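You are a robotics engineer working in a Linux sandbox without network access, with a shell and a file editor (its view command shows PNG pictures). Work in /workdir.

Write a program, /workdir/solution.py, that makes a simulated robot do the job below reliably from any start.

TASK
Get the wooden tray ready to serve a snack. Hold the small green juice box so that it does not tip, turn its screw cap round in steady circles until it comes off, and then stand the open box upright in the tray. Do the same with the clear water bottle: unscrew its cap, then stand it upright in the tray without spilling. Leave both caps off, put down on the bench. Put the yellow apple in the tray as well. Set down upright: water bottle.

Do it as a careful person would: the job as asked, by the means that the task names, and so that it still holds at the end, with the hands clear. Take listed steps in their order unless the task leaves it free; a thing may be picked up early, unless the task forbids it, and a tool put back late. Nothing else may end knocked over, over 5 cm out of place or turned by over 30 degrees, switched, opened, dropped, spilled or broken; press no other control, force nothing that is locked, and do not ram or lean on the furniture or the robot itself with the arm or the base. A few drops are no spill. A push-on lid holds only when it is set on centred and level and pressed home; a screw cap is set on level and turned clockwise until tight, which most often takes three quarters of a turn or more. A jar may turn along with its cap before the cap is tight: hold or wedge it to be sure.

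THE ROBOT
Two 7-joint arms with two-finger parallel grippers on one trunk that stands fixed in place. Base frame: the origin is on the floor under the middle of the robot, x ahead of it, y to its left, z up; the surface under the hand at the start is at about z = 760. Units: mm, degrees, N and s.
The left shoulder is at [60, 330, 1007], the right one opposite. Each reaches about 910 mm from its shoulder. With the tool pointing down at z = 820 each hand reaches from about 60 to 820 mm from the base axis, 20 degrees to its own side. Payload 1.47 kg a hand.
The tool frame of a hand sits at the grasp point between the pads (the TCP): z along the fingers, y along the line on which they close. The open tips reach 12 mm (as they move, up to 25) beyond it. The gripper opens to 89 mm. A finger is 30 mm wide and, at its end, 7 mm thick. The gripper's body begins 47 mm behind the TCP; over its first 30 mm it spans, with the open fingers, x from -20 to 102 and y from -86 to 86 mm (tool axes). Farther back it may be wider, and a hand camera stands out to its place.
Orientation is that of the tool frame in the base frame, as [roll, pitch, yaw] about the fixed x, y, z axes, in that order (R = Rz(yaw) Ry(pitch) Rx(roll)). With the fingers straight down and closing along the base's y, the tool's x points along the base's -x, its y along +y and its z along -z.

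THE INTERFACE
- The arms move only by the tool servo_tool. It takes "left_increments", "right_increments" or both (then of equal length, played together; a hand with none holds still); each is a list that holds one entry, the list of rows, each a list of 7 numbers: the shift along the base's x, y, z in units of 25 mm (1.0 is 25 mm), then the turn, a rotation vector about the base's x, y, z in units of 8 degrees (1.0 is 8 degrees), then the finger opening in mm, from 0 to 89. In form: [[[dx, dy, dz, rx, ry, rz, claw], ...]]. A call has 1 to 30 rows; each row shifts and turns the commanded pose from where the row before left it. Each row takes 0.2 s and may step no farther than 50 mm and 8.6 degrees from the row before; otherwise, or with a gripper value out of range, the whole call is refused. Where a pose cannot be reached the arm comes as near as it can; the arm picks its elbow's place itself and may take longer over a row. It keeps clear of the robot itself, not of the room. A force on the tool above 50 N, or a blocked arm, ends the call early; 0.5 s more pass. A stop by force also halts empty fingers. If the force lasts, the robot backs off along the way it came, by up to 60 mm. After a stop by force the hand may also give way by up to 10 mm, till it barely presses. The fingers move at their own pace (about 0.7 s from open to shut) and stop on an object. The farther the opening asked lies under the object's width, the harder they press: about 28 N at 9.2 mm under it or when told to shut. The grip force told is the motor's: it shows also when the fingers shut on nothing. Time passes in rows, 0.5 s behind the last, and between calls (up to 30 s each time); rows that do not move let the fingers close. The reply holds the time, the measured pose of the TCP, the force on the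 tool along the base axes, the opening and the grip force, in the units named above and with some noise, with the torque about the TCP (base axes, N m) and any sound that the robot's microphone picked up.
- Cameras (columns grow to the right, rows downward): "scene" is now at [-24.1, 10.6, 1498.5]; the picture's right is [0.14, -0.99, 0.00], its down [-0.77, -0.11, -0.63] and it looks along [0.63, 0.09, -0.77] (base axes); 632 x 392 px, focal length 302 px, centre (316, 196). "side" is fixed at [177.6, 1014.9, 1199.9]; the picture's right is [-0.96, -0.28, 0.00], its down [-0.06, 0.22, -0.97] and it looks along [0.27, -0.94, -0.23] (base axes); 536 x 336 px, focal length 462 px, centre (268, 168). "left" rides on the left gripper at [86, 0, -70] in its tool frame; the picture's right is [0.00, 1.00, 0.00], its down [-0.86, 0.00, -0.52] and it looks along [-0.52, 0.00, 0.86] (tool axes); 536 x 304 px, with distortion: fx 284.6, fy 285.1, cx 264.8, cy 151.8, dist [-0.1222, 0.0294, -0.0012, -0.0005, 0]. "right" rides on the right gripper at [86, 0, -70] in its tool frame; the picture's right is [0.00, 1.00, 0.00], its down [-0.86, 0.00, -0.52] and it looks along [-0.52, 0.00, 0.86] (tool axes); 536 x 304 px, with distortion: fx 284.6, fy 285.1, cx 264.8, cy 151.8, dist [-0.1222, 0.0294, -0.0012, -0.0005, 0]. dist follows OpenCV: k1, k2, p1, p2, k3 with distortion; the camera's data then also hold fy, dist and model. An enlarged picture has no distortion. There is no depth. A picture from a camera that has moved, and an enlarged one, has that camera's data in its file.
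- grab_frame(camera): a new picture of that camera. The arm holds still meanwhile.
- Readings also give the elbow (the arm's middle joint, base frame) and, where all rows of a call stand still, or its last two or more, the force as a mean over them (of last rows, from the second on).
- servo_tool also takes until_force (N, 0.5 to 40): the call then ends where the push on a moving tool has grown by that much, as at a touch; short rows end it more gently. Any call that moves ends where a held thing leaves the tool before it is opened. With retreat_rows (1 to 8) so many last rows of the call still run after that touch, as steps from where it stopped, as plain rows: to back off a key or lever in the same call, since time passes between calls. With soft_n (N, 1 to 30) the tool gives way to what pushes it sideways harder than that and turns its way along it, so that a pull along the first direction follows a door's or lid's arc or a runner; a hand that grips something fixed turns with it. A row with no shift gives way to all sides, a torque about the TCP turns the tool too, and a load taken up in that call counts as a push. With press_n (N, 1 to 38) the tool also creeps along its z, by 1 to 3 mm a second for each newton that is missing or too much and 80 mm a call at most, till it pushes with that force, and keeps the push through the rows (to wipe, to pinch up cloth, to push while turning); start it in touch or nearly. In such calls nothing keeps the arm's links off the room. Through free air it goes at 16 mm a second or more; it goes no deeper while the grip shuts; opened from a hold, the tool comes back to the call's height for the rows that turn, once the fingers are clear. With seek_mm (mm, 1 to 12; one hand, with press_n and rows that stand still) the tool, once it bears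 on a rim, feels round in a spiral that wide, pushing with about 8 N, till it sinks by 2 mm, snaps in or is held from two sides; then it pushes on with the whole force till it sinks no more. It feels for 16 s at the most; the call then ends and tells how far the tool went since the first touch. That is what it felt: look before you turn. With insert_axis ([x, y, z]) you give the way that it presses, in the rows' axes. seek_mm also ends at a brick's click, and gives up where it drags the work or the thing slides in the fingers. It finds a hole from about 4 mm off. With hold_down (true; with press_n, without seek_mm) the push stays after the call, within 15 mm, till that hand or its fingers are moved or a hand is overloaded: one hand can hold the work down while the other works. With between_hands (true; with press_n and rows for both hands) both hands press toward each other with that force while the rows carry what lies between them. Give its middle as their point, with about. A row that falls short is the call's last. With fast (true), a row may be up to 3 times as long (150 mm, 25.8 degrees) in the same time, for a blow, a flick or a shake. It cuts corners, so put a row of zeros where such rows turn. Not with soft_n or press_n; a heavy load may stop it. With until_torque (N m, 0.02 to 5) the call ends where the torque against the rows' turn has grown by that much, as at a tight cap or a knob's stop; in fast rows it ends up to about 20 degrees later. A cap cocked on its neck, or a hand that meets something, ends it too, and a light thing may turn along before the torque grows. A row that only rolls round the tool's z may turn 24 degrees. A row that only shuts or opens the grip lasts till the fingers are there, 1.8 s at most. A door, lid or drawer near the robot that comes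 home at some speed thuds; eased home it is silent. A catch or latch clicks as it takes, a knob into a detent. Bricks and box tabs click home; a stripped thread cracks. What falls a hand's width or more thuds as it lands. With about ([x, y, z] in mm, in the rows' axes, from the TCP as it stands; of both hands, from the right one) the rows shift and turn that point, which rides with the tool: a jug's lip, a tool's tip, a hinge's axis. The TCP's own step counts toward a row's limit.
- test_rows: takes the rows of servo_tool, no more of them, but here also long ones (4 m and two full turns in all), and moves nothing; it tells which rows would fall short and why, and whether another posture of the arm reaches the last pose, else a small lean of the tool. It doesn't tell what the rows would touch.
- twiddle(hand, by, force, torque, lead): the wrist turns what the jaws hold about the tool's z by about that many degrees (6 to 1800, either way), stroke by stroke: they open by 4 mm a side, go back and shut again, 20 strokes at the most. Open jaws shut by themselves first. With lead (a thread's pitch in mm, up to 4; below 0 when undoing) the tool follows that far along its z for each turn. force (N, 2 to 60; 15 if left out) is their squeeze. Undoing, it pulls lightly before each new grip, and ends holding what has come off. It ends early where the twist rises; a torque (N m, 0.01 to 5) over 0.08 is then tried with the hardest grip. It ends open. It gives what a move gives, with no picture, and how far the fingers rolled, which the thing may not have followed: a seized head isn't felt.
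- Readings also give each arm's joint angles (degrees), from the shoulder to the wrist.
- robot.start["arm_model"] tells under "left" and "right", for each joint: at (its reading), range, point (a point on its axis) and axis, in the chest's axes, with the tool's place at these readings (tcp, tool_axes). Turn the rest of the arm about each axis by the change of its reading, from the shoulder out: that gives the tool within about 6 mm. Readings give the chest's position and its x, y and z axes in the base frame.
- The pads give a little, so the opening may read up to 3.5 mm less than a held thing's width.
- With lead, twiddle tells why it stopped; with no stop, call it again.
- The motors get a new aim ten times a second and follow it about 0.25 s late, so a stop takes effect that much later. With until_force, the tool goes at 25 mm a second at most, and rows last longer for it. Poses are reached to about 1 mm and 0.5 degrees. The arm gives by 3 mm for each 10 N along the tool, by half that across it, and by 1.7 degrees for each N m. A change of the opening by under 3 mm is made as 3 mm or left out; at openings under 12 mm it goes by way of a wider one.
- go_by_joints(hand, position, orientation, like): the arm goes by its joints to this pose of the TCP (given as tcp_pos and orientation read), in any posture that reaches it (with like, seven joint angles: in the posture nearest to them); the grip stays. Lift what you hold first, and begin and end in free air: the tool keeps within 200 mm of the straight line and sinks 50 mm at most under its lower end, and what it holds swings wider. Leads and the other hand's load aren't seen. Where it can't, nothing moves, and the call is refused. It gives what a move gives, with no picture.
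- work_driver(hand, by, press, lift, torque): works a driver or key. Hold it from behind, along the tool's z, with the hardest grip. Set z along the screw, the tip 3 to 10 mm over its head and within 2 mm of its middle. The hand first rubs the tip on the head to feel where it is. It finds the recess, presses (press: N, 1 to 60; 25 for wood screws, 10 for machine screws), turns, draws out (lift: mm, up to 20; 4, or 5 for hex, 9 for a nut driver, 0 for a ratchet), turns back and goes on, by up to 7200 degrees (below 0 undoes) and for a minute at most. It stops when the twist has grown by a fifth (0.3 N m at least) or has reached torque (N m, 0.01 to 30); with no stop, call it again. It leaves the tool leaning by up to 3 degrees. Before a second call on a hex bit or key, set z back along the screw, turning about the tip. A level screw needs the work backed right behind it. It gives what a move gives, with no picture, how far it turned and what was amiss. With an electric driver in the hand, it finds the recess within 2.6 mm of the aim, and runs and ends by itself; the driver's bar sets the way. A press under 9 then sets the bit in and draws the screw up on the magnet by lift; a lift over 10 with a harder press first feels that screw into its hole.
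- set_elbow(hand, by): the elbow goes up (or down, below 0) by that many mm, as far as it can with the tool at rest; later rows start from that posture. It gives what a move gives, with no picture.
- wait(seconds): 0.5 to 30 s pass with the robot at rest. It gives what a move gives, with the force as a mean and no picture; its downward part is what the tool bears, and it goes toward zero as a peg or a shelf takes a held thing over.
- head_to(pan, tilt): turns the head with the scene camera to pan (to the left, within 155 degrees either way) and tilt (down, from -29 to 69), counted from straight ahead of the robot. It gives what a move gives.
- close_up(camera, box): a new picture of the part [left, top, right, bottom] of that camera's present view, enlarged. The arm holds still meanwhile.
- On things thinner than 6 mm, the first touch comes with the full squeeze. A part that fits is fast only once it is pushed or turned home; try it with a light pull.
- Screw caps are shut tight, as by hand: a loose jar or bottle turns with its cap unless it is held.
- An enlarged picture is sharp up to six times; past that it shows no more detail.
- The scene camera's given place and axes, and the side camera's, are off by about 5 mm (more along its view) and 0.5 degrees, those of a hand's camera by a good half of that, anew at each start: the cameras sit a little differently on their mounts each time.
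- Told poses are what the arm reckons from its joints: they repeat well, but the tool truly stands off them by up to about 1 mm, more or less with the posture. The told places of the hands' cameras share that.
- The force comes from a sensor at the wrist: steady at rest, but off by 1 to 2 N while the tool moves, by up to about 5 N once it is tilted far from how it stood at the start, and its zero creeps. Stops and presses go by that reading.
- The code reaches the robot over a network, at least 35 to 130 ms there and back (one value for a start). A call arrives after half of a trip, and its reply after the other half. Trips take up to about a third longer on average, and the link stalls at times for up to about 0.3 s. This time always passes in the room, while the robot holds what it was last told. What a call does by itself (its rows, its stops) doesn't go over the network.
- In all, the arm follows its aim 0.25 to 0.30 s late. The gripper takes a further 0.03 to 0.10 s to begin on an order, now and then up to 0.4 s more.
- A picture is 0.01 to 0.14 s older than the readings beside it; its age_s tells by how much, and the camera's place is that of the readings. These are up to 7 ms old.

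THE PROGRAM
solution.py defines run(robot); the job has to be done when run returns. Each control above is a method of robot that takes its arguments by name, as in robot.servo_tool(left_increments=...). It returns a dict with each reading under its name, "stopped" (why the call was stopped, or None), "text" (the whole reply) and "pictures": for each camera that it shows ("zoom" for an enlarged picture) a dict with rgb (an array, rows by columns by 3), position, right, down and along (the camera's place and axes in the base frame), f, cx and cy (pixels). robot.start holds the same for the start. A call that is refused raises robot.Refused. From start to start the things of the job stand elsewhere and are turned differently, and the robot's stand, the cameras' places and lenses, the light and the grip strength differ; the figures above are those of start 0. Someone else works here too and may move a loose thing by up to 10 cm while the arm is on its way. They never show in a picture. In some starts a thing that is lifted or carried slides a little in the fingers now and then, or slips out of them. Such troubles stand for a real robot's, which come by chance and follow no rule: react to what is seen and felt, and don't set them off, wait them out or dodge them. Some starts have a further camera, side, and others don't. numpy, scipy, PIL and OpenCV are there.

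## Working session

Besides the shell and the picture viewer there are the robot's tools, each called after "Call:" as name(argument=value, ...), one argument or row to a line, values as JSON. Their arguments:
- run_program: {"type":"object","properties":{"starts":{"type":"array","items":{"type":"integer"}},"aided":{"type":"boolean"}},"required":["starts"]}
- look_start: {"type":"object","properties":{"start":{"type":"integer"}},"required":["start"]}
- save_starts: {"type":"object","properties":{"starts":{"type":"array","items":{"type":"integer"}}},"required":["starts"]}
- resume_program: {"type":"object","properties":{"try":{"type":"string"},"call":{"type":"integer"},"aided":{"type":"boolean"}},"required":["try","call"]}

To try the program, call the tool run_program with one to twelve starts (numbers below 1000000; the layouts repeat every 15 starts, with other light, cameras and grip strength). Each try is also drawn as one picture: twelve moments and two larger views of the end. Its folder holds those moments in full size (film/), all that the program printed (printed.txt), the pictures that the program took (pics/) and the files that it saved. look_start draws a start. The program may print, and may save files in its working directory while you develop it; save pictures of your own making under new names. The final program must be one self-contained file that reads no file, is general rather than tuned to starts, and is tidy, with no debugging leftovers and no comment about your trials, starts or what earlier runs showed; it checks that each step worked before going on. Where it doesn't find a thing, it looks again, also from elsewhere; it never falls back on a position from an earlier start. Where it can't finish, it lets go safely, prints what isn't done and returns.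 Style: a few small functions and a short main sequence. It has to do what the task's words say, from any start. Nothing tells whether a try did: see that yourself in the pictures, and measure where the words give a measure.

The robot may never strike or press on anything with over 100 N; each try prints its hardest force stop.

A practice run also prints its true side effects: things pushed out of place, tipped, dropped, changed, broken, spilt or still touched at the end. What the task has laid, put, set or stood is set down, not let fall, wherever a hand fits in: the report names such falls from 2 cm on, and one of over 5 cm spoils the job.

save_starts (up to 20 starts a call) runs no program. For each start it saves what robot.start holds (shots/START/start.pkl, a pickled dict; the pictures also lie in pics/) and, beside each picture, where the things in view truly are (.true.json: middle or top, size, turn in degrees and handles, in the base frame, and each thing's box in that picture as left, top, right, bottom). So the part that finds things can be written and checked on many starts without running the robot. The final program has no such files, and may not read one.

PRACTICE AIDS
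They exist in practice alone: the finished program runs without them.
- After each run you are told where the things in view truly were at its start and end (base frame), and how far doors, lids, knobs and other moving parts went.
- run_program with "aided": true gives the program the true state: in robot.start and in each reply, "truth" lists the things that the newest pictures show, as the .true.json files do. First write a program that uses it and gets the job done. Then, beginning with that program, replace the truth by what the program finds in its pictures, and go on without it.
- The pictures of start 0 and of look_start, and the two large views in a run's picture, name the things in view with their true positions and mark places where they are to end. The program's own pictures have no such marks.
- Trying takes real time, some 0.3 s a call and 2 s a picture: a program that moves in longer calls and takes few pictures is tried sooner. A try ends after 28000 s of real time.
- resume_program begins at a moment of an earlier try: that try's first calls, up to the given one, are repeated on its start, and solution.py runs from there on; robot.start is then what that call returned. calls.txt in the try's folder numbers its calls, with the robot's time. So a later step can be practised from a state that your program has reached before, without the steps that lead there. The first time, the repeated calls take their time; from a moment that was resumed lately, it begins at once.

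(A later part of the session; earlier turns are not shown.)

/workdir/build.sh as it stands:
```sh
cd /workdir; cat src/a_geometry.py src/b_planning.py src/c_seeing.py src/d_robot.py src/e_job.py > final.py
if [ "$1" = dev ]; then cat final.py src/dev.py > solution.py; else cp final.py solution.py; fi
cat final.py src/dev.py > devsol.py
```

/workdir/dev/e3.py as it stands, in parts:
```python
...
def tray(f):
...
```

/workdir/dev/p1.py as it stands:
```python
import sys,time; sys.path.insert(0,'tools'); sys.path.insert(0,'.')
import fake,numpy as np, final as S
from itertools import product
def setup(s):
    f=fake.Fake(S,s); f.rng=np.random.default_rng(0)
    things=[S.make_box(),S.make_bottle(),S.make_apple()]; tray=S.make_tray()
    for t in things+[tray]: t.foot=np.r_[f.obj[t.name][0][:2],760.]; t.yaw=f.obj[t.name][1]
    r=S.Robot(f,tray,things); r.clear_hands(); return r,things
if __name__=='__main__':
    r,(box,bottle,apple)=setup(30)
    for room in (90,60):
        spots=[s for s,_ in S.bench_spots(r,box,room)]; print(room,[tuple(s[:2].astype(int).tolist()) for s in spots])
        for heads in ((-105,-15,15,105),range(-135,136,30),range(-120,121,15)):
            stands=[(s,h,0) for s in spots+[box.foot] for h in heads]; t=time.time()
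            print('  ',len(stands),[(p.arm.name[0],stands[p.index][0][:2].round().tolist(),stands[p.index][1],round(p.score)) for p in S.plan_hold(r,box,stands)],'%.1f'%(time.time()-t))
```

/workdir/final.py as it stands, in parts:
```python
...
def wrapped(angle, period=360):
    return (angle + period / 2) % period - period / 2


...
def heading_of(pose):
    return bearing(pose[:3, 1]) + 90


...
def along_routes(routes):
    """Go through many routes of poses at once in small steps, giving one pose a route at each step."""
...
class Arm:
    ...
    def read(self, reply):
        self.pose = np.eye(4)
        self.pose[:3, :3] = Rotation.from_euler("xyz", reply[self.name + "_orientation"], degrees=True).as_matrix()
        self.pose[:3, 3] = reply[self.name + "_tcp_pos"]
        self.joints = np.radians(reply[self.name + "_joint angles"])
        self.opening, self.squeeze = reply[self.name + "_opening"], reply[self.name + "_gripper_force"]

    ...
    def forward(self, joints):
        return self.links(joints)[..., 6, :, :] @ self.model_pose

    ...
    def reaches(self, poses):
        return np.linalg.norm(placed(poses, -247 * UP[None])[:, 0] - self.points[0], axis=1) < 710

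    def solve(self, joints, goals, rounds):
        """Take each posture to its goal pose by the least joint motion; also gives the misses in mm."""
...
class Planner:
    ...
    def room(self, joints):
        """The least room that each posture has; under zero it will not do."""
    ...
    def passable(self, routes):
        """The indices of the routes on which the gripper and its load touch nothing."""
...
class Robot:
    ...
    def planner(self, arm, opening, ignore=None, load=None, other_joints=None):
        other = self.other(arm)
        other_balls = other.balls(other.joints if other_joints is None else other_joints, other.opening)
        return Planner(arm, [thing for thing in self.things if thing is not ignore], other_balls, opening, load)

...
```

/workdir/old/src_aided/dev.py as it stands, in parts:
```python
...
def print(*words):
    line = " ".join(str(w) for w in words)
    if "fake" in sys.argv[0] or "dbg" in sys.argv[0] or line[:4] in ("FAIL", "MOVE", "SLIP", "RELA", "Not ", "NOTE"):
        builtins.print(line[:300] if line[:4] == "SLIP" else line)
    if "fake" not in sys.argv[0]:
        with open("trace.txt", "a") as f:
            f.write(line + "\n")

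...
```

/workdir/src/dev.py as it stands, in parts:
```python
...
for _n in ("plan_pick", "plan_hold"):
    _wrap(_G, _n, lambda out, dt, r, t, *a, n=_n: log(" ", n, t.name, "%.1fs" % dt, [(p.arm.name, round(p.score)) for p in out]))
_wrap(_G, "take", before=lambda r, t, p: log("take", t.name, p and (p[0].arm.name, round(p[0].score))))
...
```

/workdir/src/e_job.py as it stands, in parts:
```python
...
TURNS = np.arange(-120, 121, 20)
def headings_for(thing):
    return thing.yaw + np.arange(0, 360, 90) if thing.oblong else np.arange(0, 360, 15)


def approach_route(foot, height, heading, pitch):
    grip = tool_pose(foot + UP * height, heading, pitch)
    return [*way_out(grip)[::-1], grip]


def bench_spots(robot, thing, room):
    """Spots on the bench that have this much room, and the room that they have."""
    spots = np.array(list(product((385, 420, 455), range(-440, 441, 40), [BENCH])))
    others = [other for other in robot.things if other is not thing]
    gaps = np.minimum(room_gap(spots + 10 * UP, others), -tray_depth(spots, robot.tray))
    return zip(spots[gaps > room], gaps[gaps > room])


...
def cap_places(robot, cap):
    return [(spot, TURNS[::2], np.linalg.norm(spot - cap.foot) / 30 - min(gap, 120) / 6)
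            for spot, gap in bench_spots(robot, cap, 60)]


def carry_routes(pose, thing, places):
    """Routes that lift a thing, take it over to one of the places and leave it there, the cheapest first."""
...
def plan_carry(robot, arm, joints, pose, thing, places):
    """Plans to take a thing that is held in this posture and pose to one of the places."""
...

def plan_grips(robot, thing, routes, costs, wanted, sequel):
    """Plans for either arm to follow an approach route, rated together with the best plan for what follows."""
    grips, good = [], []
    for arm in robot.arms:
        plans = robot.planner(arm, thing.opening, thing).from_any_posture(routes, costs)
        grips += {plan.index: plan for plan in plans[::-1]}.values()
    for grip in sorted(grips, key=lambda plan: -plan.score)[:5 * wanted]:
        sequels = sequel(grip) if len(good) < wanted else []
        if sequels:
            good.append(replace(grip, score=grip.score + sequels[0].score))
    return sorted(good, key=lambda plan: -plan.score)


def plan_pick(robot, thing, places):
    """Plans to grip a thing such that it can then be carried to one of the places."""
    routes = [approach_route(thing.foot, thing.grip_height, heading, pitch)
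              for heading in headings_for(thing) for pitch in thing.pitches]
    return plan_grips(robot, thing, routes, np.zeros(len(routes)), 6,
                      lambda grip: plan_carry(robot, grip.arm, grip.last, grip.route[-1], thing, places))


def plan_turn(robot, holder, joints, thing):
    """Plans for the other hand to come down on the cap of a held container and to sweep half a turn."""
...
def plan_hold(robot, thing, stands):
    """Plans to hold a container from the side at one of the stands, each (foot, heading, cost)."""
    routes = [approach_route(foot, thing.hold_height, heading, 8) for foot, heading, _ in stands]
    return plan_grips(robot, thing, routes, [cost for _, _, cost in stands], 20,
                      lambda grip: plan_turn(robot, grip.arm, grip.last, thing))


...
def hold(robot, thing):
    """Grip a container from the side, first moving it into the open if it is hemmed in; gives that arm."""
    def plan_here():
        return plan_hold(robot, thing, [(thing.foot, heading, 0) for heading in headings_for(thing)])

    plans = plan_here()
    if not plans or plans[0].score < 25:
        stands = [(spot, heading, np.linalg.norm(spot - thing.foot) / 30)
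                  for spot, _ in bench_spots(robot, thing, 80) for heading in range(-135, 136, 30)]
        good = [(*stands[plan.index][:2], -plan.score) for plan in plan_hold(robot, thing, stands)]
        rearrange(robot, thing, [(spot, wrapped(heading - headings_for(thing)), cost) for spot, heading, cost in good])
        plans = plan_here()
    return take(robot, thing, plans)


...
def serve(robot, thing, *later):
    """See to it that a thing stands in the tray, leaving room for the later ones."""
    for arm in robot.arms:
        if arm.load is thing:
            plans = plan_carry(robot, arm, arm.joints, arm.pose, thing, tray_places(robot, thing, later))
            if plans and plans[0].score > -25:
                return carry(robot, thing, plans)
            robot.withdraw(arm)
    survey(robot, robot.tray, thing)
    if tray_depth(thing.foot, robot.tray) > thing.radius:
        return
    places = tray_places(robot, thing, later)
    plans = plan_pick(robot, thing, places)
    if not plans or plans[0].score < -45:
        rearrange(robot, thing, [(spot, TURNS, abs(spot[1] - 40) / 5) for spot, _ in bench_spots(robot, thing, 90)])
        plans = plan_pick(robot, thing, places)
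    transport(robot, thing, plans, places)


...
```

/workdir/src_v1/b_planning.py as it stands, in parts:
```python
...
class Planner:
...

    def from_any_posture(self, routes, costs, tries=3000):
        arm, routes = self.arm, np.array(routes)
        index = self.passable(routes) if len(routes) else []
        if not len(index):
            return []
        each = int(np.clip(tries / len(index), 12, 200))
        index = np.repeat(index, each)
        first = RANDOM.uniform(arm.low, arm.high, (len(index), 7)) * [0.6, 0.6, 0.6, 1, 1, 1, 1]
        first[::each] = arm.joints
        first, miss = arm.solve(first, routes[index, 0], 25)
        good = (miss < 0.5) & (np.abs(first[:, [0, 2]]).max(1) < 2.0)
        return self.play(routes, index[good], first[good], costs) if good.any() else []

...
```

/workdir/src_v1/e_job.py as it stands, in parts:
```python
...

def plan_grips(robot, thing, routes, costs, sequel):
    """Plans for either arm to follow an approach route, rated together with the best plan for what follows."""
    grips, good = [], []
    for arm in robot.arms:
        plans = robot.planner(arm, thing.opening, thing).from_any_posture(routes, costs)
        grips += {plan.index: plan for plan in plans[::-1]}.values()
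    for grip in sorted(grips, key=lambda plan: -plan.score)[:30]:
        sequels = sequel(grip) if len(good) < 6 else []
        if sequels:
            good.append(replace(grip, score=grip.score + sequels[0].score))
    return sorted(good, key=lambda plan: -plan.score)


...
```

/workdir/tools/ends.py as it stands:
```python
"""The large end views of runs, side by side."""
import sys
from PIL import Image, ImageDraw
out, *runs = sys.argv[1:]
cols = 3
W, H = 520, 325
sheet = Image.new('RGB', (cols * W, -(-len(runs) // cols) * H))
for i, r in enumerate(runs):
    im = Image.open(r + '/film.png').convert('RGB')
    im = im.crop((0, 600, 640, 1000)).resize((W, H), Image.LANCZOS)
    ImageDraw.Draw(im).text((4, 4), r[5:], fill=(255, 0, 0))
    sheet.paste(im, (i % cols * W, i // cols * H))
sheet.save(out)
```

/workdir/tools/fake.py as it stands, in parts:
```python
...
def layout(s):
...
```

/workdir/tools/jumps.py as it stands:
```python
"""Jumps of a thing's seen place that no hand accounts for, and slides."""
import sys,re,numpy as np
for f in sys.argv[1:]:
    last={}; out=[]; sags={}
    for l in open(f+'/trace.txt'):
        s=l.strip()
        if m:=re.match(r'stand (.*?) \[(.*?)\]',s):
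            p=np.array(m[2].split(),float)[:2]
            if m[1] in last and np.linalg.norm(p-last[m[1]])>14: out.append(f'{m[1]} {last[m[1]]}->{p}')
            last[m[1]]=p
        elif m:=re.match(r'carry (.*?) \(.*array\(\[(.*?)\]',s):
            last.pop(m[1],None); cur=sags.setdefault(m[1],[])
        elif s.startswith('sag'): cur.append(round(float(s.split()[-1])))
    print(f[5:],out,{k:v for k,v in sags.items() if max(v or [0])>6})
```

```bash
cd /workdir && export OMP_NUM_THREADS=1 OPENBLAS_NUM_THREADS=1; python - <<'EOF'
import sys; sys.path.insert(0,'tools')
import fake
print({k:(v[0].round(),round(v[1])) for k,v in fake.layout(73).items()})
EOF
grep -B22 "FAIL" view/fake_73.txt | grep -vE "picture|scan|confirm" | cut -c1-150; grep -E "^ *(plan_|carry|take)" view/fake_1.txt | head -6 | cut -c1-260; tail -n +37 view/fake_rand2.log | cut -c1-130 | sed -E 's/ cpu.*short/ short/'
```

```text
{'juice box': (array([375., -37., 819.]), 154), 'water bottle': (array([460., 445., 866.]), 0), 'apple': (array([ 285., -245.,  793.]), 0), 'tray': (array([794., 149., 772.]), 157)}
    234.8 servo_tool left [ 459.2  445.6 1049. ] h180 F [0 0 0] w 54.0 0 [-118.  -64.   59.  111.   53.  105.  118.] 
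    241.4 servo_tool left [ 459.2  445.6 1049. ] h40 F [0 0 0] w 54.0 0 [-96. -36.  62. 115.  31.  85.  -3.] 
    243.6 servo_tool left [ 459.2  445.6 1049. ] h-0 F [0 0 0] w 54.0 0 [-88. -28.  58. 115.  24.  81. -37.] 
    247.0 servo_tool left [459.1 444.9 989. ] h-0 F [0 0 0] w 54.0 0 [-88. -28.  62. 124.  26.  72. -37.] 
    248.2 servo_tool left [459.1 444.9 989. ] h-0 F [0 0 0] w 31 21.0 [-88. -28.  62. 124.  26.  72. -37.] 
    248.7 wait left [459.1 444.9 989. ] h-0 F [0 0 0] w 31 21.0 [-88. -28.  62. 124.  26.  72. -37.] 
    258.7 twiddle left [459.1 444.9 989. ] h180 F [0 0 0] w 46 0 [-114.  -65.   65.  120.   56.   97.  119.] 
    259.9 servo_tool left [459.1 444.9 989. ] h180 F [0 0 0] w 50.0 0 [-114.  -65.   65.  120.   56.   97.  119.] 
    266.5 servo_tool left [459.1 444.9 989. ] h30 F [0 0 0] w 50.0 0 [-94. -34.  65. 123.  32.  75. -12.] 
    268.3 servo_tool left [459.1 444.9 989. ] h-0 F [0 0 0] w 50.0 0 [-88. -28.  62. 124.  26.  72. -38.] 
    278.3 twiddle left [459.1 444.9 989. ] h180 F [0 0 0] w 31 28 [-114.  -65.   65.  120.   56.   97.  119.] it has come off its thread and is still 
    280.5 servo_tool left [ 459.1  444.9 1029. ] h180 F [0 0 0] w 31 28 [-115.  -62.   62.  115.   52.  101.  120.] 
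    281.7 servo_tool right [459.2 445.6 872. ] h90 F [0 0 0] w 86.0 0 [  41.   81.   51.   44.   71.   17. -129.] 
    283.7 servo_tool right [459.2 381.2 921. ] h90 F [0 0 0] w 86.0 0 [  22.   70.   62.   71.   83.   12. -145.] 
    285.5 servo_tool right [ 459.2  381.2 1055. ] h90 F [0 0 0] w 86.0 0 [  24.   54.   56.   72.   74.   13. -120.] 
    287.5 go_by_joints right [ 553.7  -49.2 1220.2] h81 F [0 0 0] w 86.0 0 [ -16.   -2.   22.  114.   97.   76. -138.] 
    289.5 go_by_joints right [ 340. -460. 1230.] h50 F [0 0 0] w 86.0 0 [ -46.  -29.  -15.  118.   51.  107. -100.] 
carry bottle cap []
FAIL uncap there is no way to carry the bottle cap
  plan_hold juice box 0.1s []
  plan_hold juice box 3.4s [('right', 34), ('left', 34), ('left', 34), ('right', 34), ('left', 33), ('left', 30), ('right', 29), ('left', 28), ('right', 28), ('right', 27), ('left', 27), ('left', 25),
  plan_pick juice box 2.9s [('right', 13), ('left', 12), ('right', 7), ('left', 5), ('right', -8)]
take juice box ('right', 13)
carry juice box (-4, array([454.9, 121.1, 848. ]))
  plan_hold juice box 0.4s [('left', 42), ('right', 30)]
75 short 0 DONE ev 0  jR95 jL25 jL-15 wR52 wL13 aL51
76 short 0 DONE ev 0  jL100 jR43 jL-20 wL54 aL32
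77 short 0 DONE ev 0  jR77 jL36 jL3 wR55 wL-8 aR43
78 short 0 DONE ev 0  jL99 jR44 jL-1 wR53 aR39
79 short 0 DONE ev 0  jL96 jR37 jL6 wR57 wR1 aR23
80 short 0 DONE ev 0  jR103 jR47 jL20 wR55 wL14 aL29
81 short 0 DONE ev 0  jR103 jL40 jL9 wR44 aR45
82 short 0 DONE ev 0  jR37 jL19 wR55 wL24 aR39
83 short 0 DONE ev 0  jR101 jR40 jR-12 wR55 wL-23 aR36
84 short 0 DONE ev 0  jL89 jL35 jL-6 wR55 wL14 aR38
85 short 0 DONE ev 0  jL104 jR47 jR-6 wR54 wL4 aR34
86 short 0 DONE ev 0 ['FAIL serve no arm finds a free way'] jL46 jL-16 wR53 wL-19 aR59 aT[ aL64 aL16
87 short 0 DONE ev 0  jR40 jL-17 wR52 wL8 aL40
88 short 0 DONE ev 0  jL41 jR-35 wR54 wL16 aL37
89 short 0 DONE ev 0  jL103 jR43 jL19 wR56 aR31
90 short 0 DONE ev 0  jR35 jL-11 wR55 wL-1 aL38
91 short 0 DONE ev 0  jR26 jL-7 wR55 wL1 aR27
92 short 0 DONE ev 0  jR95 jL35 jR16 wR55 aR61
```

```bash
cd /workdir && export OMP_NUM_THREADS=1 OPENBLAS_NUM_THREADS=1; cat > dev/p2.py <<'EOF'
import sys; sys.path.insert(0,'dev')
from p1 import *
r,(box,bottle,apple)=setup(73)
box.foot=r.tray.foot+[60,0,12]; bottle.is_open=True; cap=bottle.cap
arm=r.arms[0]; arm.joints=np.radians([-115,-62,62,115,52,101,120.]); arm.pose=arm.forward(arm.joints); cap.foot=arm.pose[:3,3]-26*S.UP
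print(arm.pose.round(1),np.degrees(arm.low),np.degrees(arm.high))
pl=r.planner(arm,cap.opening,cap); print('room',pl.room(arm.joints[None]))
places=S.cap_places(r,cap); print(len(places))
routes,costs=S.carry_routes(arm.pose,cap,places); print(len(routes),arm.reaches(routes[:,4]).sum(),len(pl.passable(routes)))
j=np.tile(arm.joints,(len(routes),1)); room=pl.room(j); misses=np.zeros(len(j)); hs=misses.copy()
for k,poses in enumerate(S.along_routes(routes)):
    a,miss=arm.solve(j,poses,3); hs=np.maximum(hs,np.degrees(np.abs(a-j).max(1))); j=a; room=np.minimum(room,pl.room(j)); misses=np.maximum(misses,miss)
    if k%12==0: print(k,(room>0).sum(),(misses<1).sum(),(hs<15).sum())
print(len(S.plan_carry(r,arm,arm.joints,arm.pose,cap,places)))
EOF
python dev/p2.py
```

```text
[[-1.0000e+00 -0.0000e+00 -0.0000e+00  4.5530e+02]
 [-0.0000e+00  1.0000e+00 -0.0000e+00  4.4600e+02]
 [ 0.0000e+00 -0.0000e+00 -1.0000e+00  1.0259e+03]
 [ 0.0000e+00  0.0000e+00  0.0000e+00  1.0000e+00]] [-175. -116. -175.   -3. -175.  -95. -175.] [175. 118. 175. 181. 175. 178. 175.]
room [20.65945278]
62
1302 1020 1251
0 1302 1302 1302
12 1125 1302 1302
24 490 1040 1302
36 161 733 1185
48 51 551 1096
60 5 481 954
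72 0 481 938
0
```

```bash
cd /workdir && export OMP_NUM_THREADS=1 OPENBLAS_NUM_THREADS=1; cat >> dev/p2.py <<'EOF'
places=[(s,np.arange(-180,181,45),c) for s,_,c in places]
p=S.plan_carry(r,arm,arm.joints,arm.pose,cap,places); print(len(p),p and (p[0].score,p[0].route[4][:3,3],S.heading_of(p[0].route[4])))
EOF
python dev/p2.py | tail -1; tail -n +55 view/fake_rand2.log | cut -c1-130 | sed -E 's/ cpu.*short/ short/'
```

```text
4 (np.float64(-51.05837311381037), array([455., 280., 786.]), np.float64(0.7146351973441227))
93 short 0 DONE ev 0  jR31 jL17 wR55 wL16 aL50
94 short 0 DONE ev 0  jL40 jL4 wR53 wL9 aL41
```

```bash
cd /workdir && export OMP_NUM_THREADS=1 OPENBLAS_NUM_THREADS=1; cat > dev/p3.py <<'EOF'
import sys; sys.path.insert(0,'dev')
from p1 import *
for s in (1,11):
  r,(box,bottle,apple)=setup(s)
  for heads,room,wanted in (((-105,-15,15,105),90,6),(range(-135,136,30),80,20),(range(-135,136,30),80,50)):
    stands=[(spot,h,np.linalg.norm(spot-box.foot)/30) for spot,_ in S.bench_spots(r,box,room) for h in heads]; t=time.time()
    routes=[S.approach_route(f,58,h,8) for f,h,_ in stands]
    plans=S.plan_grips(r,box,routes,[c for _,_,c in stands],wanted,lambda g:S.plan_turn(r,g.arm,g.last,box))
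    places=[(stands[p.index][0],S.wrapped(stands[p.index][1]-S.headings_for(box)),-p.score) for p in plans]
    pick=S.plan_pick(r,box,places); g=pick[0]; c=S.plan_carry(r,g.arm,g.last,g.route[-1],box,places)[0]
    print(s,wanted,len(plans),[round(p.score) for p in plans][::5],'pick',g.arm.name,round(g.score),'carry',round(c.score),'lift',round(c.route[1][2,3]-c.route[0][2,3]),'to',c.route[4][:2,3].round(),'%.0fs'%(time.time()-t))
EOF
python dev/p3.py
```

```text
1 6 6 [38, 26] pick right 10 carry -12 lift 245 to [385. 120.] 5s
1 20 20 [37, 27, 25, 18] pick right 59 carry 37 lift 25 to [ 455. -120.] 11s
1 50 31 [37, 31, 21, 15, 12, 2, -28] pick right 62 carry 40 lift 25 to [ 455. -120.] 11s
11 6 2 [13] pick right 71 carry 38 lift 96 to [ 455. -360.] 5s
11 20 12 [27, 8, -13] pick right 82 carry 50 lift 96 to [ 385. -400.] 13s
11 50 14 [27, 13, -4] pick right 82 carry 51 lift 96 to [ 385. -400.] 13s
```

```bash
cd /workdir && pkill -f tools/fake.py; tail -n +57 view/fake_rand2.log | cut -c1-130 | sed -E 's/ cpu.*short/ short/'; python - <<'EOF'
def sub(path, *pairs):
    s=open(path).read()
    for old,new in pairs:
        assert s.count(old)==1,(path,old,s.count(old))
        s=s.replace(old,new)
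    open(path,'w').write(s)
sub('src/e_job.py',
('[cost for _, _, cost in stands], 20,\n','[cost for _, _, cost in stands], 30,\n'),
('(spot, TURNS[::2], np.linalg','(spot, range(-180, 181, 45), np.linalg'),
('plans[0].score < 25:','plans[0].score < 25 + 5 * robot.setbacks:'))
sub('src/b_planning.py',('tries=3000','tries=6000'))
EOF
sh build.sh dev; export OMP_NUM_THREADS=1 OPENBLAS_NUM_THREADS=1; timeout 560 python tools/fake.py 1 16 73 86 55 30 11 8 | cut -c1-150
```

```text
95 short 0 DONE ev 0  jL48 jR32 jL-17 wR54 wL21 aL31
96 short 0 DONE ev 0  jL43 jL6 wR54 wL-3 aR60 aL39
1 cpu 227 t 693 calls 308 short 0 DONE ev 0 ['FAIL serve there is no way to carry the appl', 'FAIL serve no arm finds a free way', 'FAIL serve no arm 
16 cpu 73 t 575 calls 251 short 0 DONE ev 0  jL105 jR44 jL-5 wR53 wL-3 aL21
73 cpu 53 t 491 calls 204 short 0 DONE ev 0  jL42 jL26 wR34 wL8 aL35
86 cpu 187 t 696 calls 308 short 0 DONE ev 0 ['FAIL serve no arm finds a free way', 'FAIL serve no arm finds a free way', 'FAIL serve no arm finds a f
55 cpu 86 t 571 calls 248 short 0 DONE ev 0  jR29 jL64 jR-93 wR56 wL-22 aL18
30 cpu 57 t 496 calls 211 short 0 DONE ev 0  jR85 jR28 jR6 wR52 aR36
11 cpu 66 t 477 calls 199 short 0 DONE ev 0  jR84 jL30 jR-10 wL54 aR-2
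8 cpu 68 t 517 calls 220 short 0 DONE ev 0  jR104 jL46 jL-17 wR53 aL16
```

```bash
cd /workdir && for s in 1 86; do echo "== $s"; grep -E "^ *(plan_pick|carry|take|FAIL|rearr|serve a)" view/fake_$s.txt | sed -n '/carry juice cap/,$p' | cut -c1-150; grep "stand tray" view/fake_$s.txt | tail -1; done
```

```text
== 1
carry juice cap (7, array([ 420., -440.,  786.]))
  plan_pick juice box 8.0s [('left', -33), ('right', -40), ('left', -46), ('right', -50), ('right', -53), ('right', -56)]
take juice box ('left', -33)
carry juice box (-60, array([669.7, 112.8, 860. ]))
take water bottle ('right', 54)
carry bottle cap (-16, array([385., 160., 786.]))
  plan_pick water bottle 5.7s [('right', -8), ('left', -14), ('left', -25), ('left', -35), ('left', -62), ('right', -62)]
take water bottle ('right', -8)
carry water bottle (-32, array([598.4,  30.4, 884. ]))
serve apple
  plan_pick apple 21.4s [('right', -24), ('right', -36), ('right', -42)]
take apple ('right', -24)
carry apple []
FAIL serve there is no way to carry the apple
serve apple
  plan_pick apple 22.9s []
rearrange apple
  plan_pick apple 12.9s [('right', 63), ('right', 62), ('right', 62), ('right', 60), ('right', 60), ('right', 51)]
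take apple ('right', 63)
carry apple (33, array([386.,  39., 795.]))
  plan_pick apple 22.8s []
take apple []
FAIL serve no arm finds a free way
serve apple
  plan_pick apple 22.6s []
rearrange apple
  plan_pick apple 10.9s [('left', 63), ('left', 63), ('left', 63), ('left', 61), ('left', 61), ('left', 61)]
take apple ('left', 63)
carry apple (35, array([386. ,  40.8, 795. ]))
  plan_pick apple 22.5s []
take apple []
FAIL serve no arm finds a free way
serve apple
  plan_pick apple 21.8s [('right', -35), ('right', -37), ('right', -44)]
take apple ('right', -35)
carry apple (-69, array([717., -62., 807.]))
serve apple
  stand tray [746.2  -0.9 760. ] 139 0.90  err [0.2 1.1]
== 86
carry juice cap (-1, array([ 455., -240.,  786.]))
  plan_pick juice box 11.7s [('left', -16), ('right', -40), ('left', -43), ('left', -47), ('left', -57)]
take juice box ('left', -16)
carry juice box (-43, array([864.4, 108. , 860. ]))
take water bottle ('right', 53)
carry bottle cap (-18, array([455., 440., 786.]))
  plan_pick water bottle 7.8s [('left', -20), ('left', -26), ('left', -26), ('left', -26), ('right', -27), ('right', -29)]
take water bottle ('left', -20)
carry water bottle (-39, array([791.7,  70.9, 884. ]))
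serve apple
  plan_pick apple 12.1s []
rearrange apple
  plan_pick apple 9.3s [('right', 60), ('right', 60), ('right', 60), ('right', 60), ('right', 59), ('right', 59)]
take apple ('right', 60)
carry apple (30, array([419.7,  39.2, 795. ]))
  plan_pick apple 12.5s []
take apple []
FAIL serve no arm finds a free way
serve apple
  plan_pick apple 12.3s []
rearrange apple
  plan_pick apple 13.1s [('left', 63), ('left', 63), ('left', 62), ('left', 62), ('left', 62), ('left', 62)]
take apple ('left', 63)
carry apple (35, array([420. ,  41.2, 795. ]))
  plan_pick apple 13.1s []
take apple []
FAIL serve no arm finds a free way
serve apple
  plan_pick apple 12.7s []
rearrange apple
  plan_pick apple 13.2s [('left', 63), ('left', 63), ('left', 62), ('left', 62), ('left', 62), ('left', 62)]
take apple ('left', 63)
carry apple (35, array([419.4,  39.1, 795. ]))
  plan_pick apple 12.6s []
take apple []
FAIL serve no arm finds a free way
serve apple
  plan_pick apple 12.8s [('left', 16)]
take apple ('left', 16)
carry apple (-9, array([794. , -79.5, 807. ]))
serve apple
  stand tray [861.3 -26.4 760. ] 88 0.90  err [ 1.5 -0.6]
```

```bash
cd /workdir && python - <<'EOF'
def sub(path, *pairs):
    s=open(path).read()
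    for old,new in pairs:
        assert s.count(old)==1,(path,old,s.count(old))
        s=s.replace(old,new)
    open(path,'w').write(s)
sub('src/e_job.py',
('def plan_grips(robot, thing, routes, costs, wanted, sequel):','def plan_grips(robot, thing, routes, costs, sequel):'),
('''key=lambda plan: -plan.score)[:5 * wanted]:
        sequels = sequel(grip) if len(good) < wanted else []
''','''key=lambda plan: -plan.score)[:150]:
        sequels = sequel(grip) if len(good) < 24 else []
'''),
('routes, np.zeros(len(routes)), 6,\n','routes, np.zeros(len(routes)),\n'),
('[cost for _, _, cost in stands], 30,\n','[cost for _, _, cost in stands],\n'),
('plans[0].score < -45:','plans[0].score < -25:'))
sub('src/dev.py',('[(p.arm.name, round(p.score)) for p in out]','len(out), [(p.arm.name, round(p.score)) for p in out[:4]]'))
EOF
sh build.sh dev; export OMP_NUM_THREADS=1 OPENBLAS_NUM_THREADS=1; python tools/fake.py 1 86 55 0 2 3 4 5 6 7 8 9 10 11 12 13 14 16 22 23 26 35 39 52 59 69 88 > view/fake3.log 2>&1; echo finished
```

```text
Still running in the background as job /tmp/bash_jobs.1000/4a1ec0755f98 (pid 6419).
```

```bash
cd /workdir && sleep 400; cut -c1-160 view/fake3.log | sed -E 's/ calls.*short 0//'; for s in 0 1 2 3 4 5 6 7 8 9 10 11 12 13 14; do echo -n "$s: "; grep -E "^carry (juice box|water|apple)" view/fake_$s.txt | sed -E 's/carry (.).*\((-?[0-9]+), array.*/\1\2/' | tr '\n' ' '; echo -n "| "; done
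```

```text
1 cpu 119 t 553 DONE ev 0  jR65 jL26 jL-17 wR54 wL13 aR40
86 cpu 87 t 533 DONE ev 0  jL46 jL-16 wR53 wR-13 aR5
55 cpu 167 t 619 DONE ev 0  jR29 jL64 jL-42 wR54 wL61 wR4 aR33
0 cpu 101 t 497 DONE ev 0  jL32 jL15 wR54 wL4 aL35
2 cpu 129 t 533 DONE ev 0  jL109 jR48 jL23 wR55 wL20 aL57
3 cpu 140 t 550 DONE ev 0  jL105 jL46 jL-8 wR53 wR15 aL39
4 cpu 121 t 461 DONE ev 0  jL98 jR45 jL31 wR49 aL56
5 cpu 106 t 491 DONE ev 0  jL85 jL27 jL12 wR56 aL38
6 cpu 101 t 483 DONE ev 0  jL30 jL19 wL53 wL25 aL51
7 cpu 134 t 522 DONE ev 0  jL102 jR44 jL16 wL53 wL9 aL35
8 cpu 132 t 583 DONE ev 0  jR104 jL46 jL-17 wR53 wR-3 aR20
9 cpu 153 t 544 DONE ev 0  jL101 jR47 jL5 wR55 wR8 aL40
10 cpu 152 t 536 DONE ev 0  jR99 jL41 jL14 wR54 wL20 aL43
11 cpu 106 t 485 DONE ev 0  jR84 jL30 jL13 wL53 aL30
12 cpu 92 t 431 DONE ev 0  jR30 jR-5 wR54 aL41
13 cpu 111 t 491 DONE ev 0  jL27 jL30 wR53 wL16 aL40
14 cpu 109 t 493 DONE ev 0  jL46 jL22 wR54 wL9 aL31
16 cpu 158 t 572 DONE ev 0  jL105 jR45 jL-3 wR54 wL-3 aL33
22 cpu 138 t 558 DONE ev 0  jR98 jL42 jL-7 wR53 wL-7 aL38
23 cpu 156 t 520 DONE ev 0  jR106 jR46 jL15 wR56 wL27 aL52
26 cpu 107 t 518 DONE ev 0  jR91 jR45 jL-21 wR56 wL18 aL43
35 cpu 141 t 496 DONE ev 0  jR89 jR46 jL2 wL54 aL50
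39 cpu 180 t 603 DONE ev 0  jL104 jR45 jL7 wL54 wL61 wR-27 aL17
52 cpu 133 t 540 DONE ev 0  jL56 jR43 jL8 wL54 wL9 aR41
59 cpu 92 t 527 DONE ev 0  jL38 jL-24 wL54 wL-19 aL13
0: j-12 w-18 a7 | 1: j48 j-26 w-8 a14 | 2: j79 j3 w0 a30 | 3: j77 j-29 w4 a16 | 4: j71 j4 w-1 a30 | 5: j56 j-8 w-23 a12 | 6: j-9 w0 a26 | 7: j73 j-3 w-12 a11 | 8: j75 j-42 w-18 a-3 | 9: j73 j-18 w-3 a15 | 10: j71 j-7 w-1 a20 | 11: j57 j-8 w-16 a3 | 12: j-30 w-17 a17 | 13: j5 w-5 a16 | 14: j-3 w-12 a7 | 
```

Call:
run_program(
  starts=[44,46,53,54,55,56,57,58],
)

```text
start 44: the program ran to its end; ended at 595 s after 259 calls; force stops 0; side effects: none; picture: runs/014_start44/film.png
truly, at the start (base frame, mm): juice box middle [306.0, -203.0, 819.0], turned -29.0 degrees; tray top [811.0, 49.0, 772.0], turned 35.0 degrees; water bottle middle [428.0, 234.0, 866.0], turned 122.0 degrees; apple middle [338.0, -365.0, 793.0], turned 42.0 degrees; lid middle [428.0, 234.0, 970.0], turned 122.0 degrees; lid middle [306.0, -203.0, 876.0], turned -29.0 degrees
truly, at the end (base frame, mm): juice box middle [850.0, 161.0, 832.0], turned 31.0 degrees; tray top [811.0, 49.0, 772.0], turned 35.0 degrees; water bottle middle [781.0, 116.0, 879.0], turned 61.0 degrees; apple middle [732.0, 0.0, 805.0], turned 102.0 degrees
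truly, parts that move: scalloped lunch box front wall turns from 0 (shut) to 90 (open) degrees: 89.3 at the start, 89.3 to 89.3 on the way, 89.3 at the end; scalloped lunch box left front flap turns from 0 (shut) to 90 (open) degrees: 89.7 at the start, 89.7 to 89.7 on the way, 89.7 at the end; box blank right back flap turns from 0 (shut) to 90 (open) degrees: 0 at the start, 0 to 0.1 on the way, 0.1 at the end; box blank right wall turns from 0 (shut) to 90 (open) degrees: 0 at the start, 0 to 0.1 on the way, 0.1 at the end; box blank right skirt turns from 0 (shut) to 90 (open) degrees: 148.2 at the start, 148.2 to 148.2 on the way, 148.2 at the end; box blank right lid flap turns from 0 (shut) to 90 (open) degrees: 160.2 at the start, 160.2 to 160.2 on the way, 160.2 at the end; box blank lid turns from -179 (shut) to 0 (open) degrees: -179.1 at the start, -179.1 to -179.1 on the way, -179.1 at the end; box blank right front flap turns from 0 (shut) to 90 (open) degrees: -0.1 at the start, -0.2 to -0.1 on the way, -0.2 at the end

start 46: the program ran to its end; ended at 780 s after 337 calls; force stops 0; side effects: none; picture: runs/014_start46/film.png
truly, at the start (base frame, mm): juice box middle [386.0, -97.0, 819.0], turned -70.0 degrees; tray top [746.0, -2.0, 772.0], turned 139.0 degrees; water bottle middle [347.0, -2.0, 866.0], turned 26.0 degrees; apple middle [467.0, -295.0, 793.0], turned -91.0 degrees; lid middle [347.0, -2.0, 970.0], turned 26.0 degrees; lid middle [386.0, -97.0, 876.0], turned -70.0 degrees
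truly, at the end (base frame, mm): juice box middle [699.0, 140.0, 831.0], turned -116.0 degrees; tray top [746.0, -2.0, 772.0], turned 139.0 degrees; water bottle middle [875.0, -62.0, 878.0], turned 87.0 degrees; apple middle [638.0, 4.0, 805.0], turned -111.0 degrees
truly, parts that move: scalloped lunch box front wall turns from 0 (shut) to 90 (open) degrees: 89.3 at the start, 89.3 to 89.3 on the way, 89.3 at the end; scalloped lunch box left front flap turns from 0 (shut) to 90 (open) degrees: 89.7 at the start, 89.7 to 89.7 on the way, 89.7 at the end; scalloped lunch box right front flap turns from 0 (shut) to 90 (open) degrees: 89.7 at the start, 89.7 to 89.7 on the way, 89.7 at the end; scalloped lunch box left wall turns from 0 (shut) to 90 (open) degrees: 89.3 at the start, 89.3 to 89.3 on the way, 89.3 at the end; scalloped lunch box right wall turns from 0 (shut) to 90 (open) degrees: 89.3 at the start, 89.3 to 89.3 on the way, 89.3 at the end; scalloped lunch box right back flap turns from 0 (shut) to 90 (open) degrees: 89.7 at the start, 89.7 to 89.7 on the way, 89.7 at the end; scalloped lunch box left skirt turns from 0 (shut) to 90 (open) degrees: 89.3 at the start, 89.3 to 89.3 on the way, 89.3 at the end; scalloped lunch box back wall turns from 0 (shut) to 90 (open) degrees: 89.3 at the start, 89.3 to 89.3 on the way, 89.3 at the end

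start 53: the program ran to its end; ended at 767 s after 330 calls; force stops 0; side effects: none; picture: runs/014_start53/film.png
truly, at the start (base frame, mm): juice box middle [480.0, -209.0, 819.0], turned 90.0 degrees; tray top [855.0, -9.0, 772.0], turned 69.0 degrees; water bottle middle [419.0, 342.0, 866.0], turned -103.0 degrees; apple middle [362.0, -123.0, 793.0], turned -167.0 degrees; lid middle [480.0, -209.0, 876.0], turned 90.0 degrees; lid middle [419.0, 342.0, 970.0], turned -103.0 degrees
truly, at the end (base frame, mm): juice box middle [837.0, 135.0, 831.0], turned 137.0 degrees; tray top [855.0, -9.0, 772.0], turned 69.0 degrees; water bottle middle [900.0, -89.0, 878.0], turned -164.0 degrees; apple middle [791.0, -6.0, 805.0], turned -105.0 degrees
truly, parts that move: scalloped lunch box front wall turns from 0 (shut) to 90 (open) degrees: 89.3 at the start, 89.3 to 89.3 on the way, 89.3 at the end; scalloped lunch box left front flap turns from 0 (shut) to 90 (open) degrees: 89.7 at the start, 89.7 to 89.7 on the way, 89.7 at the end; scalloped lunch box right front flap turns from 0 (shut) to 90 (open) degrees: 89.7 at the start, 89.7 to 89.7 on the way, 89.7 at the end; scalloped lunch box left wall turns from 0 (shut) to 90 (open) degrees: 89.3 at the start, 89.3 to 89.3 on the way, 89.3 at the end; scalloped lunch box right wall turns from 0 (shut) to 90 (open) degrees: 89.3 at the start, 89.3 to 89.3 on the way, 89.3 at the end; scalloped lunch box right back flap turns from 0 (shut) to 90 (open) degrees: 89.7 at the start, 89.7 to 89.7 on the way, 89.7 at the end; scalloped lunch box left back flap turns from 0 (shut) to 90 (open) degrees: 89.7 at the start, 89.7 to 89.7 on the way, 89.7 at the end; scalloped lunch box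 back wall turns from 0 (shut) to 90 (open) degrees: 89.3 at the start, 89.3 to 89.3 on the way, 89.3 at the end

start 54: the program ran to its end; ended at 745 s after 317 calls; force stops 0; side effects: none; picture: runs/014_start54/film.png
truly, at the start (base frame, mm): juice box middle [302.0, -17.0, 819.0], turned 138.0 degrees; tray top [818.0, 49.0, 772.0], turned 115.0 degrees; water bottle middle [420.0, 304.0, 866.0], turned 149.0 degrees; apple middle [359.0, -195.0, 793.0], turned -167.0 degrees; lid middle [420.0, 304.0, 970.0], turned 149.0 degrees; lid middle [302.0, -17.0, 876.0], turned 138.0 degrees
truly, at the end (base frame, mm): juice box middle [825.0, -53.0, 831.0], turned -18.0 degrees; tray top [818.0, 49.0, 772.0], turned 115.0 degrees; water bottle middle [829.0, 198.0, 878.0], turned 108.0 degrees; apple middle [762.0, 82.0, 805.0], turned -108.0 degrees
truly, parts that move: fourth folded box blank left back flap turns from 0 (shut) to 90 (open) degrees: 0.5 at the start, 0.5 to 0.5 on the way, 0.5 at the end; first folded box blank right back flap turns from 0 (shut) to 90 (open) degrees: 0 at the start, 0 to 0 on the way, 0 at the end; sixth folded box blank right skirt turns from 0 (shut) to 90 (open) degrees: 0.2 at the start, 0.2 to 0.2 on the way, 0.2 at the end; fourth folded box blank left skirt turns from 0 (shut) to 90 (open) degrees: -0.2 at the start, -0.2 to -0.2 on the way, -0.2 at the end; seventh folded box blank right skirt turns from 0 (shut) to 90 (open) degrees: 0 at the start, 0 to 0 on the way, 0 at the end; first folded box blank right skirt turns from 0 (shut) to 90 (open) degrees: 0 at the start, 0 to 0 on the way, 0 at the end; fourth folded box blank back wall turns from 0 (shut) to 90 (open)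 degrees: 0.2 at the start, 0.2 to 0.2 on the way, 0.2 at the end; sixth folded box blank lid turns from 0 (shut) to 90 (open) degrees: 179.1 at the start, 179.1 to 179.1 on the way, 179.1 at the end

start 55: the program ran to its end; ended at 737 s after 313 calls; force stops 0; side effects: none; picture: runs/014_start55/film.png
truly, at the start (base frame, mm): juice box middle [378.0, -42.0, 819.0], turned -18.0 degrees; tray top [779.0, 118.0, 772.0], turned -53.0 degrees; water bottle middle [477.0, 97.0, 866.0], turned 2.0 degrees; apple middle [450.0, -316.0, 793.0], turned 86.0 degrees; lid middle [477.0, 97.0, 970.0], turned 2.0 degrees; lid middle [378.0, -42.0, 876.0], turned -18.0 degrees
truly, at the end (base frame, mm): juice box middle [835.0, -11.0, 831.0], turned 62.0 degrees; tray top [779.0, 118.0, 772.0], turned -53.0 degrees; water bottle middle [874.0, 111.0, 878.0], turned 41.0 degrees; apple middle [726.0, 193.0, 805.0], turned 86.0 degrees; scalloped lunch box front skirt middle [470.0, -815.0, 1010.0], turned to 89.3 degrees (shut 0.0, open 90.0)
truly, parts that move: scalloped lunch box front skirt turns from 0 (shut) to 90 (open) degrees: 89.3 at the start, 89.3 to 89.3 on the way, 89.3 at the end; scalloped lunch box front wall turns from 0 (shut) to 90 (open) degrees: 89.3 at the start, 89.3 to 89.3 on the way, 89.3 at the end; scalloped lunch box right front flap turns from 0 (shut) to 90 (open) degrees: 89.7 at the start, 89.7 to 89.7 on the way, 89.7 at the end; scalloped lunch box right wall turns from 0 (shut) to 90 (open) degrees: 89.3 at the start, 89.3 to 89.3 on the way, 89.3 at the end; scalloped lunch box left wall turns from 0 (shut) to 90 (open) degrees: 89.3 at the start, 89.3 to 89.3 on the way, 89.3 at the end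; scalloped lunch box left skirt turns from 0 (shut) to 90 (open) degrees: 89.3 at the start, 89.3 to 89.3 on the way, 89.3 at the end; scalloped lunch box left lid flap turns from 0 (shut) to 90 (open) degrees: 89.3 at the start, 89.3 to 89.3 on the way, 89.3 at the end; scalloped lunch box left front flap turns from 0 (shut) to 90 (open) degrees: 89.7 at the start, 89.7 to 89.7 on the way, 89.7 at the end

start 56: the program ran to its end; ended at 676 s after 288 calls; force stops 0; side effects: none; picture: runs/014_start56/film.png
truly, at the start (base frame, mm): juice box middle [440.0, -86.0, 819.0], turned -25.0 degrees; tray top [671.0, 153.0, 772.0], turned 0.0 degrees; water bottle middle [369.0, 111.0, 866.0], turned -3.0 degrees; apple middle [394.0, -178.0, 793.0], turned -126.0 degrees; lid middle [369.0, 111.0, 970.0], turned -3.0 degrees; lid middle [440.0, -86.0, 876.0], turned -25.0 degrees
truly, at the end (base frame, mm): juice box middle [805.0, 223.0, 832.0], turned -48.0 degrees; tray top [671.0, 153.0, 772.0], turned 0.0 degrees; water bottle middle [539.0, 82.0, 878.0], turned -4.0 degrees; apple middle [583.0, 223.0, 805.0], turned -126.0 degrees
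truly, parts that move: scalloped lunch box front wall turns from 0 (shut) to 90 (open) degrees: 89.3 at the start, 89.3 to 89.3 on the way, 89.3 at the end; scalloped lunch box left front flap turns from 0 (shut) to 90 (open) degrees: 89.7 at the start, 89.7 to 89.7 on the way, 89.7 at the end; scalloped lunch box left wall turns from 0 (shut) to 90 (open) degrees: 89.3 at the start, 89.3 to 89.3 on the way, 89.3 at the end; scalloped lunch box right wall turns from 0 (shut) to 90 (open) degrees: 89.3 at the start, 89.3 to 89.3 on the way, 89.3 at the end; scalloped lunch box right back flap turns from 0 (shut) to 90 (open) degrees: 89.7 at the start, 89.7 to 89.7 on the way, 89.7 at the end; scalloped lunch box left back flap turns from 0 (shut) to 90 (open) degrees: 89.7 at the start, 89.7 to 89.7 on the way, 89.7 at the end; scalloped lunch box back wall turns from 0 (shut) to 90 (open) degrees: 89.3 at the start, 89.3 to 89.3 on the way, 89.3 at the end; scalloped lunch box right front flap turns from 0 (shut) to 90 (open) degrees: 89.7 at the start, 89.7 to 89.7 on the way, 89.7 at the end

start 57: the program ran to its end; ended at 665 s after 280 calls; force stops 0; side effects: none; picture: runs/014_start57/film.png
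truly, at the start (base frame, mm): juice box middle [307.0, 88.0, 819.0], turned 91.0 degrees; tray top [807.0, 160.0, 772.0], turned -94.0 degrees; water bottle middle [446.0, 218.0, 866.0], turned 177.0 degrees; apple middle [438.0, -241.0, 793.0], turned -169.0 degrees; lid middle [446.0, 218.0, 970.0], turned 177.0 degrees; lid middle [307.0, 88.0, 876.0], turned 91.0 degrees
truly, at the end (base frame, mm): juice box middle [829.0, 21.0, 831.0], turned 13.0 degrees; tray top [807.0, 160.0, 772.0], turned -94.0 degrees; water bottle middle [891.0, 280.0, 879.0], turned 136.0 degrees; apple middle [806.0, 143.0, 806.0], turned -169.0 degrees
truly, parts that move: box blank right wall turns from 0 (shut) to 90 (open) degrees: 0.1 at the start, 0 to 0.1 on the way, 0.1 at the end; box blank right skirt turns from 0 (shut) to 90 (open) degrees: 148.5 at the start, 148.4 to 148.5 on the way, 148.4 at the end; box blank right lid flap turns from 0 (shut) to 90 (open) degrees: 160.2 at the start, 160.2 to 160.2 on the way, 160.2 at the end; box blank right front flap turns from 0 (shut) to 90 (open) degrees: -0.2 at the start, -0.3 to -0.2 on the way, -0.3 at the end; box blank lid turns from -179 (shut) to 0 (open) degrees: -179.1 at the start, -179.1 to -179.1 on the way, -179.1 at the end; sixth folded box blank right back flap turns from 0 (shut) to 90 (open) degrees: -0.3 at the start, -0.3 to -0.3 on the way, -0.3 at the end; fourth folded box blank left back flap turns from 0 (shut) to 90 (open) degrees: 0.5 at the start, 0.5 to 0.5 on the way, 0.5 at the end; seventh folded box blank right back flap turns from 0 (shut) to 90 (open) degrees: -0.1 at the start, -0.1 to -0.1 on the way, -0.1 at the end

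start 58: the program ran to its end; ended at 650 s after 279 calls; force stops 0; side effects: none; picture: runs/014_start58/film.png
truly, at the start (base frame, mm): juice box middle [396.0, -150.0, 819.0], turned 18.0 degrees; tray top [807.0, 141.0, 772.0], turned 11.0 degrees; water bottle middle [405.0, 425.0, 866.0], turned 14.0 degrees; apple middle [451.0, -306.0, 793.0], turned -93.0 degrees; lid middle [396.0, -150.0, 876.0], turned 18.0 degrees; lid middle [405.0, 425.0, 970.0], turned 14.0 degrees
truly, at the end (base frame, mm): juice box middle [898.0, 196.0, 832.0], turned 77.0 degrees; tray top [807.0, 141.0, 772.0], turned 11.0 degrees; water bottle middle [887.0, 85.0, 879.0], turned -86.0 degrees; apple middle [766.0, 96.0, 805.0], turned -72.0 degrees
truly, parts that move: scalloped lunch box front wall turns from 0 (shut) to 90 (open) degrees: 89.3 at the start, 89.3 to 89.3 on the way, 89.3 at the end; scalloped lunch box right front flap turns from 0 (shut) to 90 (open) degrees: 89.7 at the start, 89.7 to 89.7 on the way, 89.7 at the end; scalloped lunch box left front flap turns from 0 (shut) to 90 (open) degrees: 89.7 at the start, 89.7 to 89.7 on the way, 89.7 at the end; scalloped lunch box right wall turns from 0 (shut) to 90 (open) degrees: 89.3 at the start, 89.3 to 89.3 on the way, 89.3 at the end; scalloped lunch box left wall turns from 0 (shut) to 90 (open) degrees: 89.3 at the start, 89.3 to 89.3 on the way, 89.3 at the end; scalloped lunch box right back flap turns from 0 (shut) to 90 (open) degrees: 89.7 at the start, 89.7 to 89.7 on the way, 89.7 at the end; scalloped lunch box left back flap turns from 0 (shut) to 90 (open) degrees: 89.7 at the start, 89.7 to 89.7 on the way, 89.7 at the end; scalloped lunch box right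 skirt turns from 0 (shut) to 90 (open) degrees: 89.3 at the start, 89.3 to 89.3 on the way, 89.3 at the end
```

```bash
cd /workdir; python tools/brief.py runs/014_*; python tools/jumps.py runs/014_*; for r in runs/014_*; do echo -n "$r caps: "; grep -E "stand (juice|bottle) cap" $r/trace.txt | tail -2 | sed -E 's/ +stand //' | tr '\n' ';'; grep -E "stand (juice box|water)" $r/trace.txt | tail -4 | grep -c open; done; tail -2 view/fake3.log | cut -c1-150; python tools/ends.py view/ends014.png runs/014_*
```

```text
014_start44 jL47 jL29 wR55 aL24 | conf juice box 0.66 [-3.5   | stand 0.7 apple | sag 3 | gain 0.04 | F 3@390.7 | pics 71 
014_start46 jR50 jL19 jR-22 wR56 wR-2 aR32 | conf juice box 0.50 [ 1.6 - | stand 0.59 water | sag 6 | gain 0.01 | F 3@557.0 | pics 86 
014_start53 jR105 jL46 jL-17 wR54 wR-3 aL17 | conf juice box 0.52 [1.6 2. | stand 0.57 apple | sag 3 | gain 0.05 | F 3@534.6 | pics 86 
014_start54 jR101 jR47 jR11 wR55 wL20 aL44 | conf water bottle 0.51 [ 1. | stand 0.67 apple | sag 6 | gain 0.02 | F 5@368.6 | pics 86 
014_start55 jR98 jL39 jL14 wR54 wL24 aL37 | conf juice box 0.53 [2.7 0. | stand 0.6 apple | sag 3 | gain 0.02 | F 3@520.1 | pics 86 
014_start56 jR79 jL27 jL9 wL53 aL29 | conf juice box 0.49 [-0.    | stand 0.67 apple | sag 3 | gain 0.01 | F 2@262.5 | pics 80 
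014_start57 jR32 jR-9 wR55 wL32 aL44 | conf water bottle 0.54 [0.6 | stand 0.58 water | sag 6 | gain 0.06 | F 2@460.4 | pics 76 
014_start58 jL30 jL32 wR53 wL13 aL39 | conf water bottle 0.50 [1.1 | stand 0.63 water | sag 15 | gain 0.02 | F 5@447.8 | pics 76 
014_start44 [] {}
014_start46 [] {}
014_start53 [] {}
014_start54 [] {}
014_start55 [] {}
014_start56 [] {}
014_start57 [] {}
014_start58 [] {'juice box': [15, 15, 15, 15], 'water bottle': [0, 3, 3, 9]}
runs/014_start44 caps: juice cap [ 455.9 -279.   760. ] 0 0.79  ;bottle cap [418.8 398.2 760. ] 0 0.79  ;4
runs/014_start46 caps: juice cap [ 421. -439.  760.] 0 0.78  ;bottle cap [387.4 161.3 760. ] 0 0.77  ;4
runs/014_start53 caps: juice cap [ 387.7 -442.9  760. ] 0 0.82  ;bottle cap [381.4 443.7 760. ] 0 0.80  ;4
runs/014_start54 caps: juice cap [381.6 440.7 760. ] 0 0.81  ;bottle cap [454.2 161.8 760. ] 0 0.76  ;4
runs/014_start55 caps: juice cap [ 385.9 -441.9  760. ] 0 0.77  ;bottle cap [388. 241. 760.] 0 0.77  ;4
runs/014_start56 caps: juice cap [ 454.7 -280.7  760. ] 0 0.79  ;bottle cap [384.4 -40.6 760. ] 0 0.79  ;4
runs/014_start57 caps: juice cap [456.8  37.1 760. ] 0 0.79  ;bottle cap [385.8 356.9 760. ] 0 0.77  ;4
runs/014_start58 caps: juice cap [ 385.6 -438.7  760. ] 0 0.80  ;bottle cap [456.2 278.9 760. ] 0 0.77  ;4
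69 cpu 263 t 539 calls 232 short 0 DONE ev 0  jR43 jL6 wR54 wL-24 aR32
88 cpu 265 t 509 calls 214 short 0 DONE ev 0  jL41 jL-5 wR54 wL7 aL43
```

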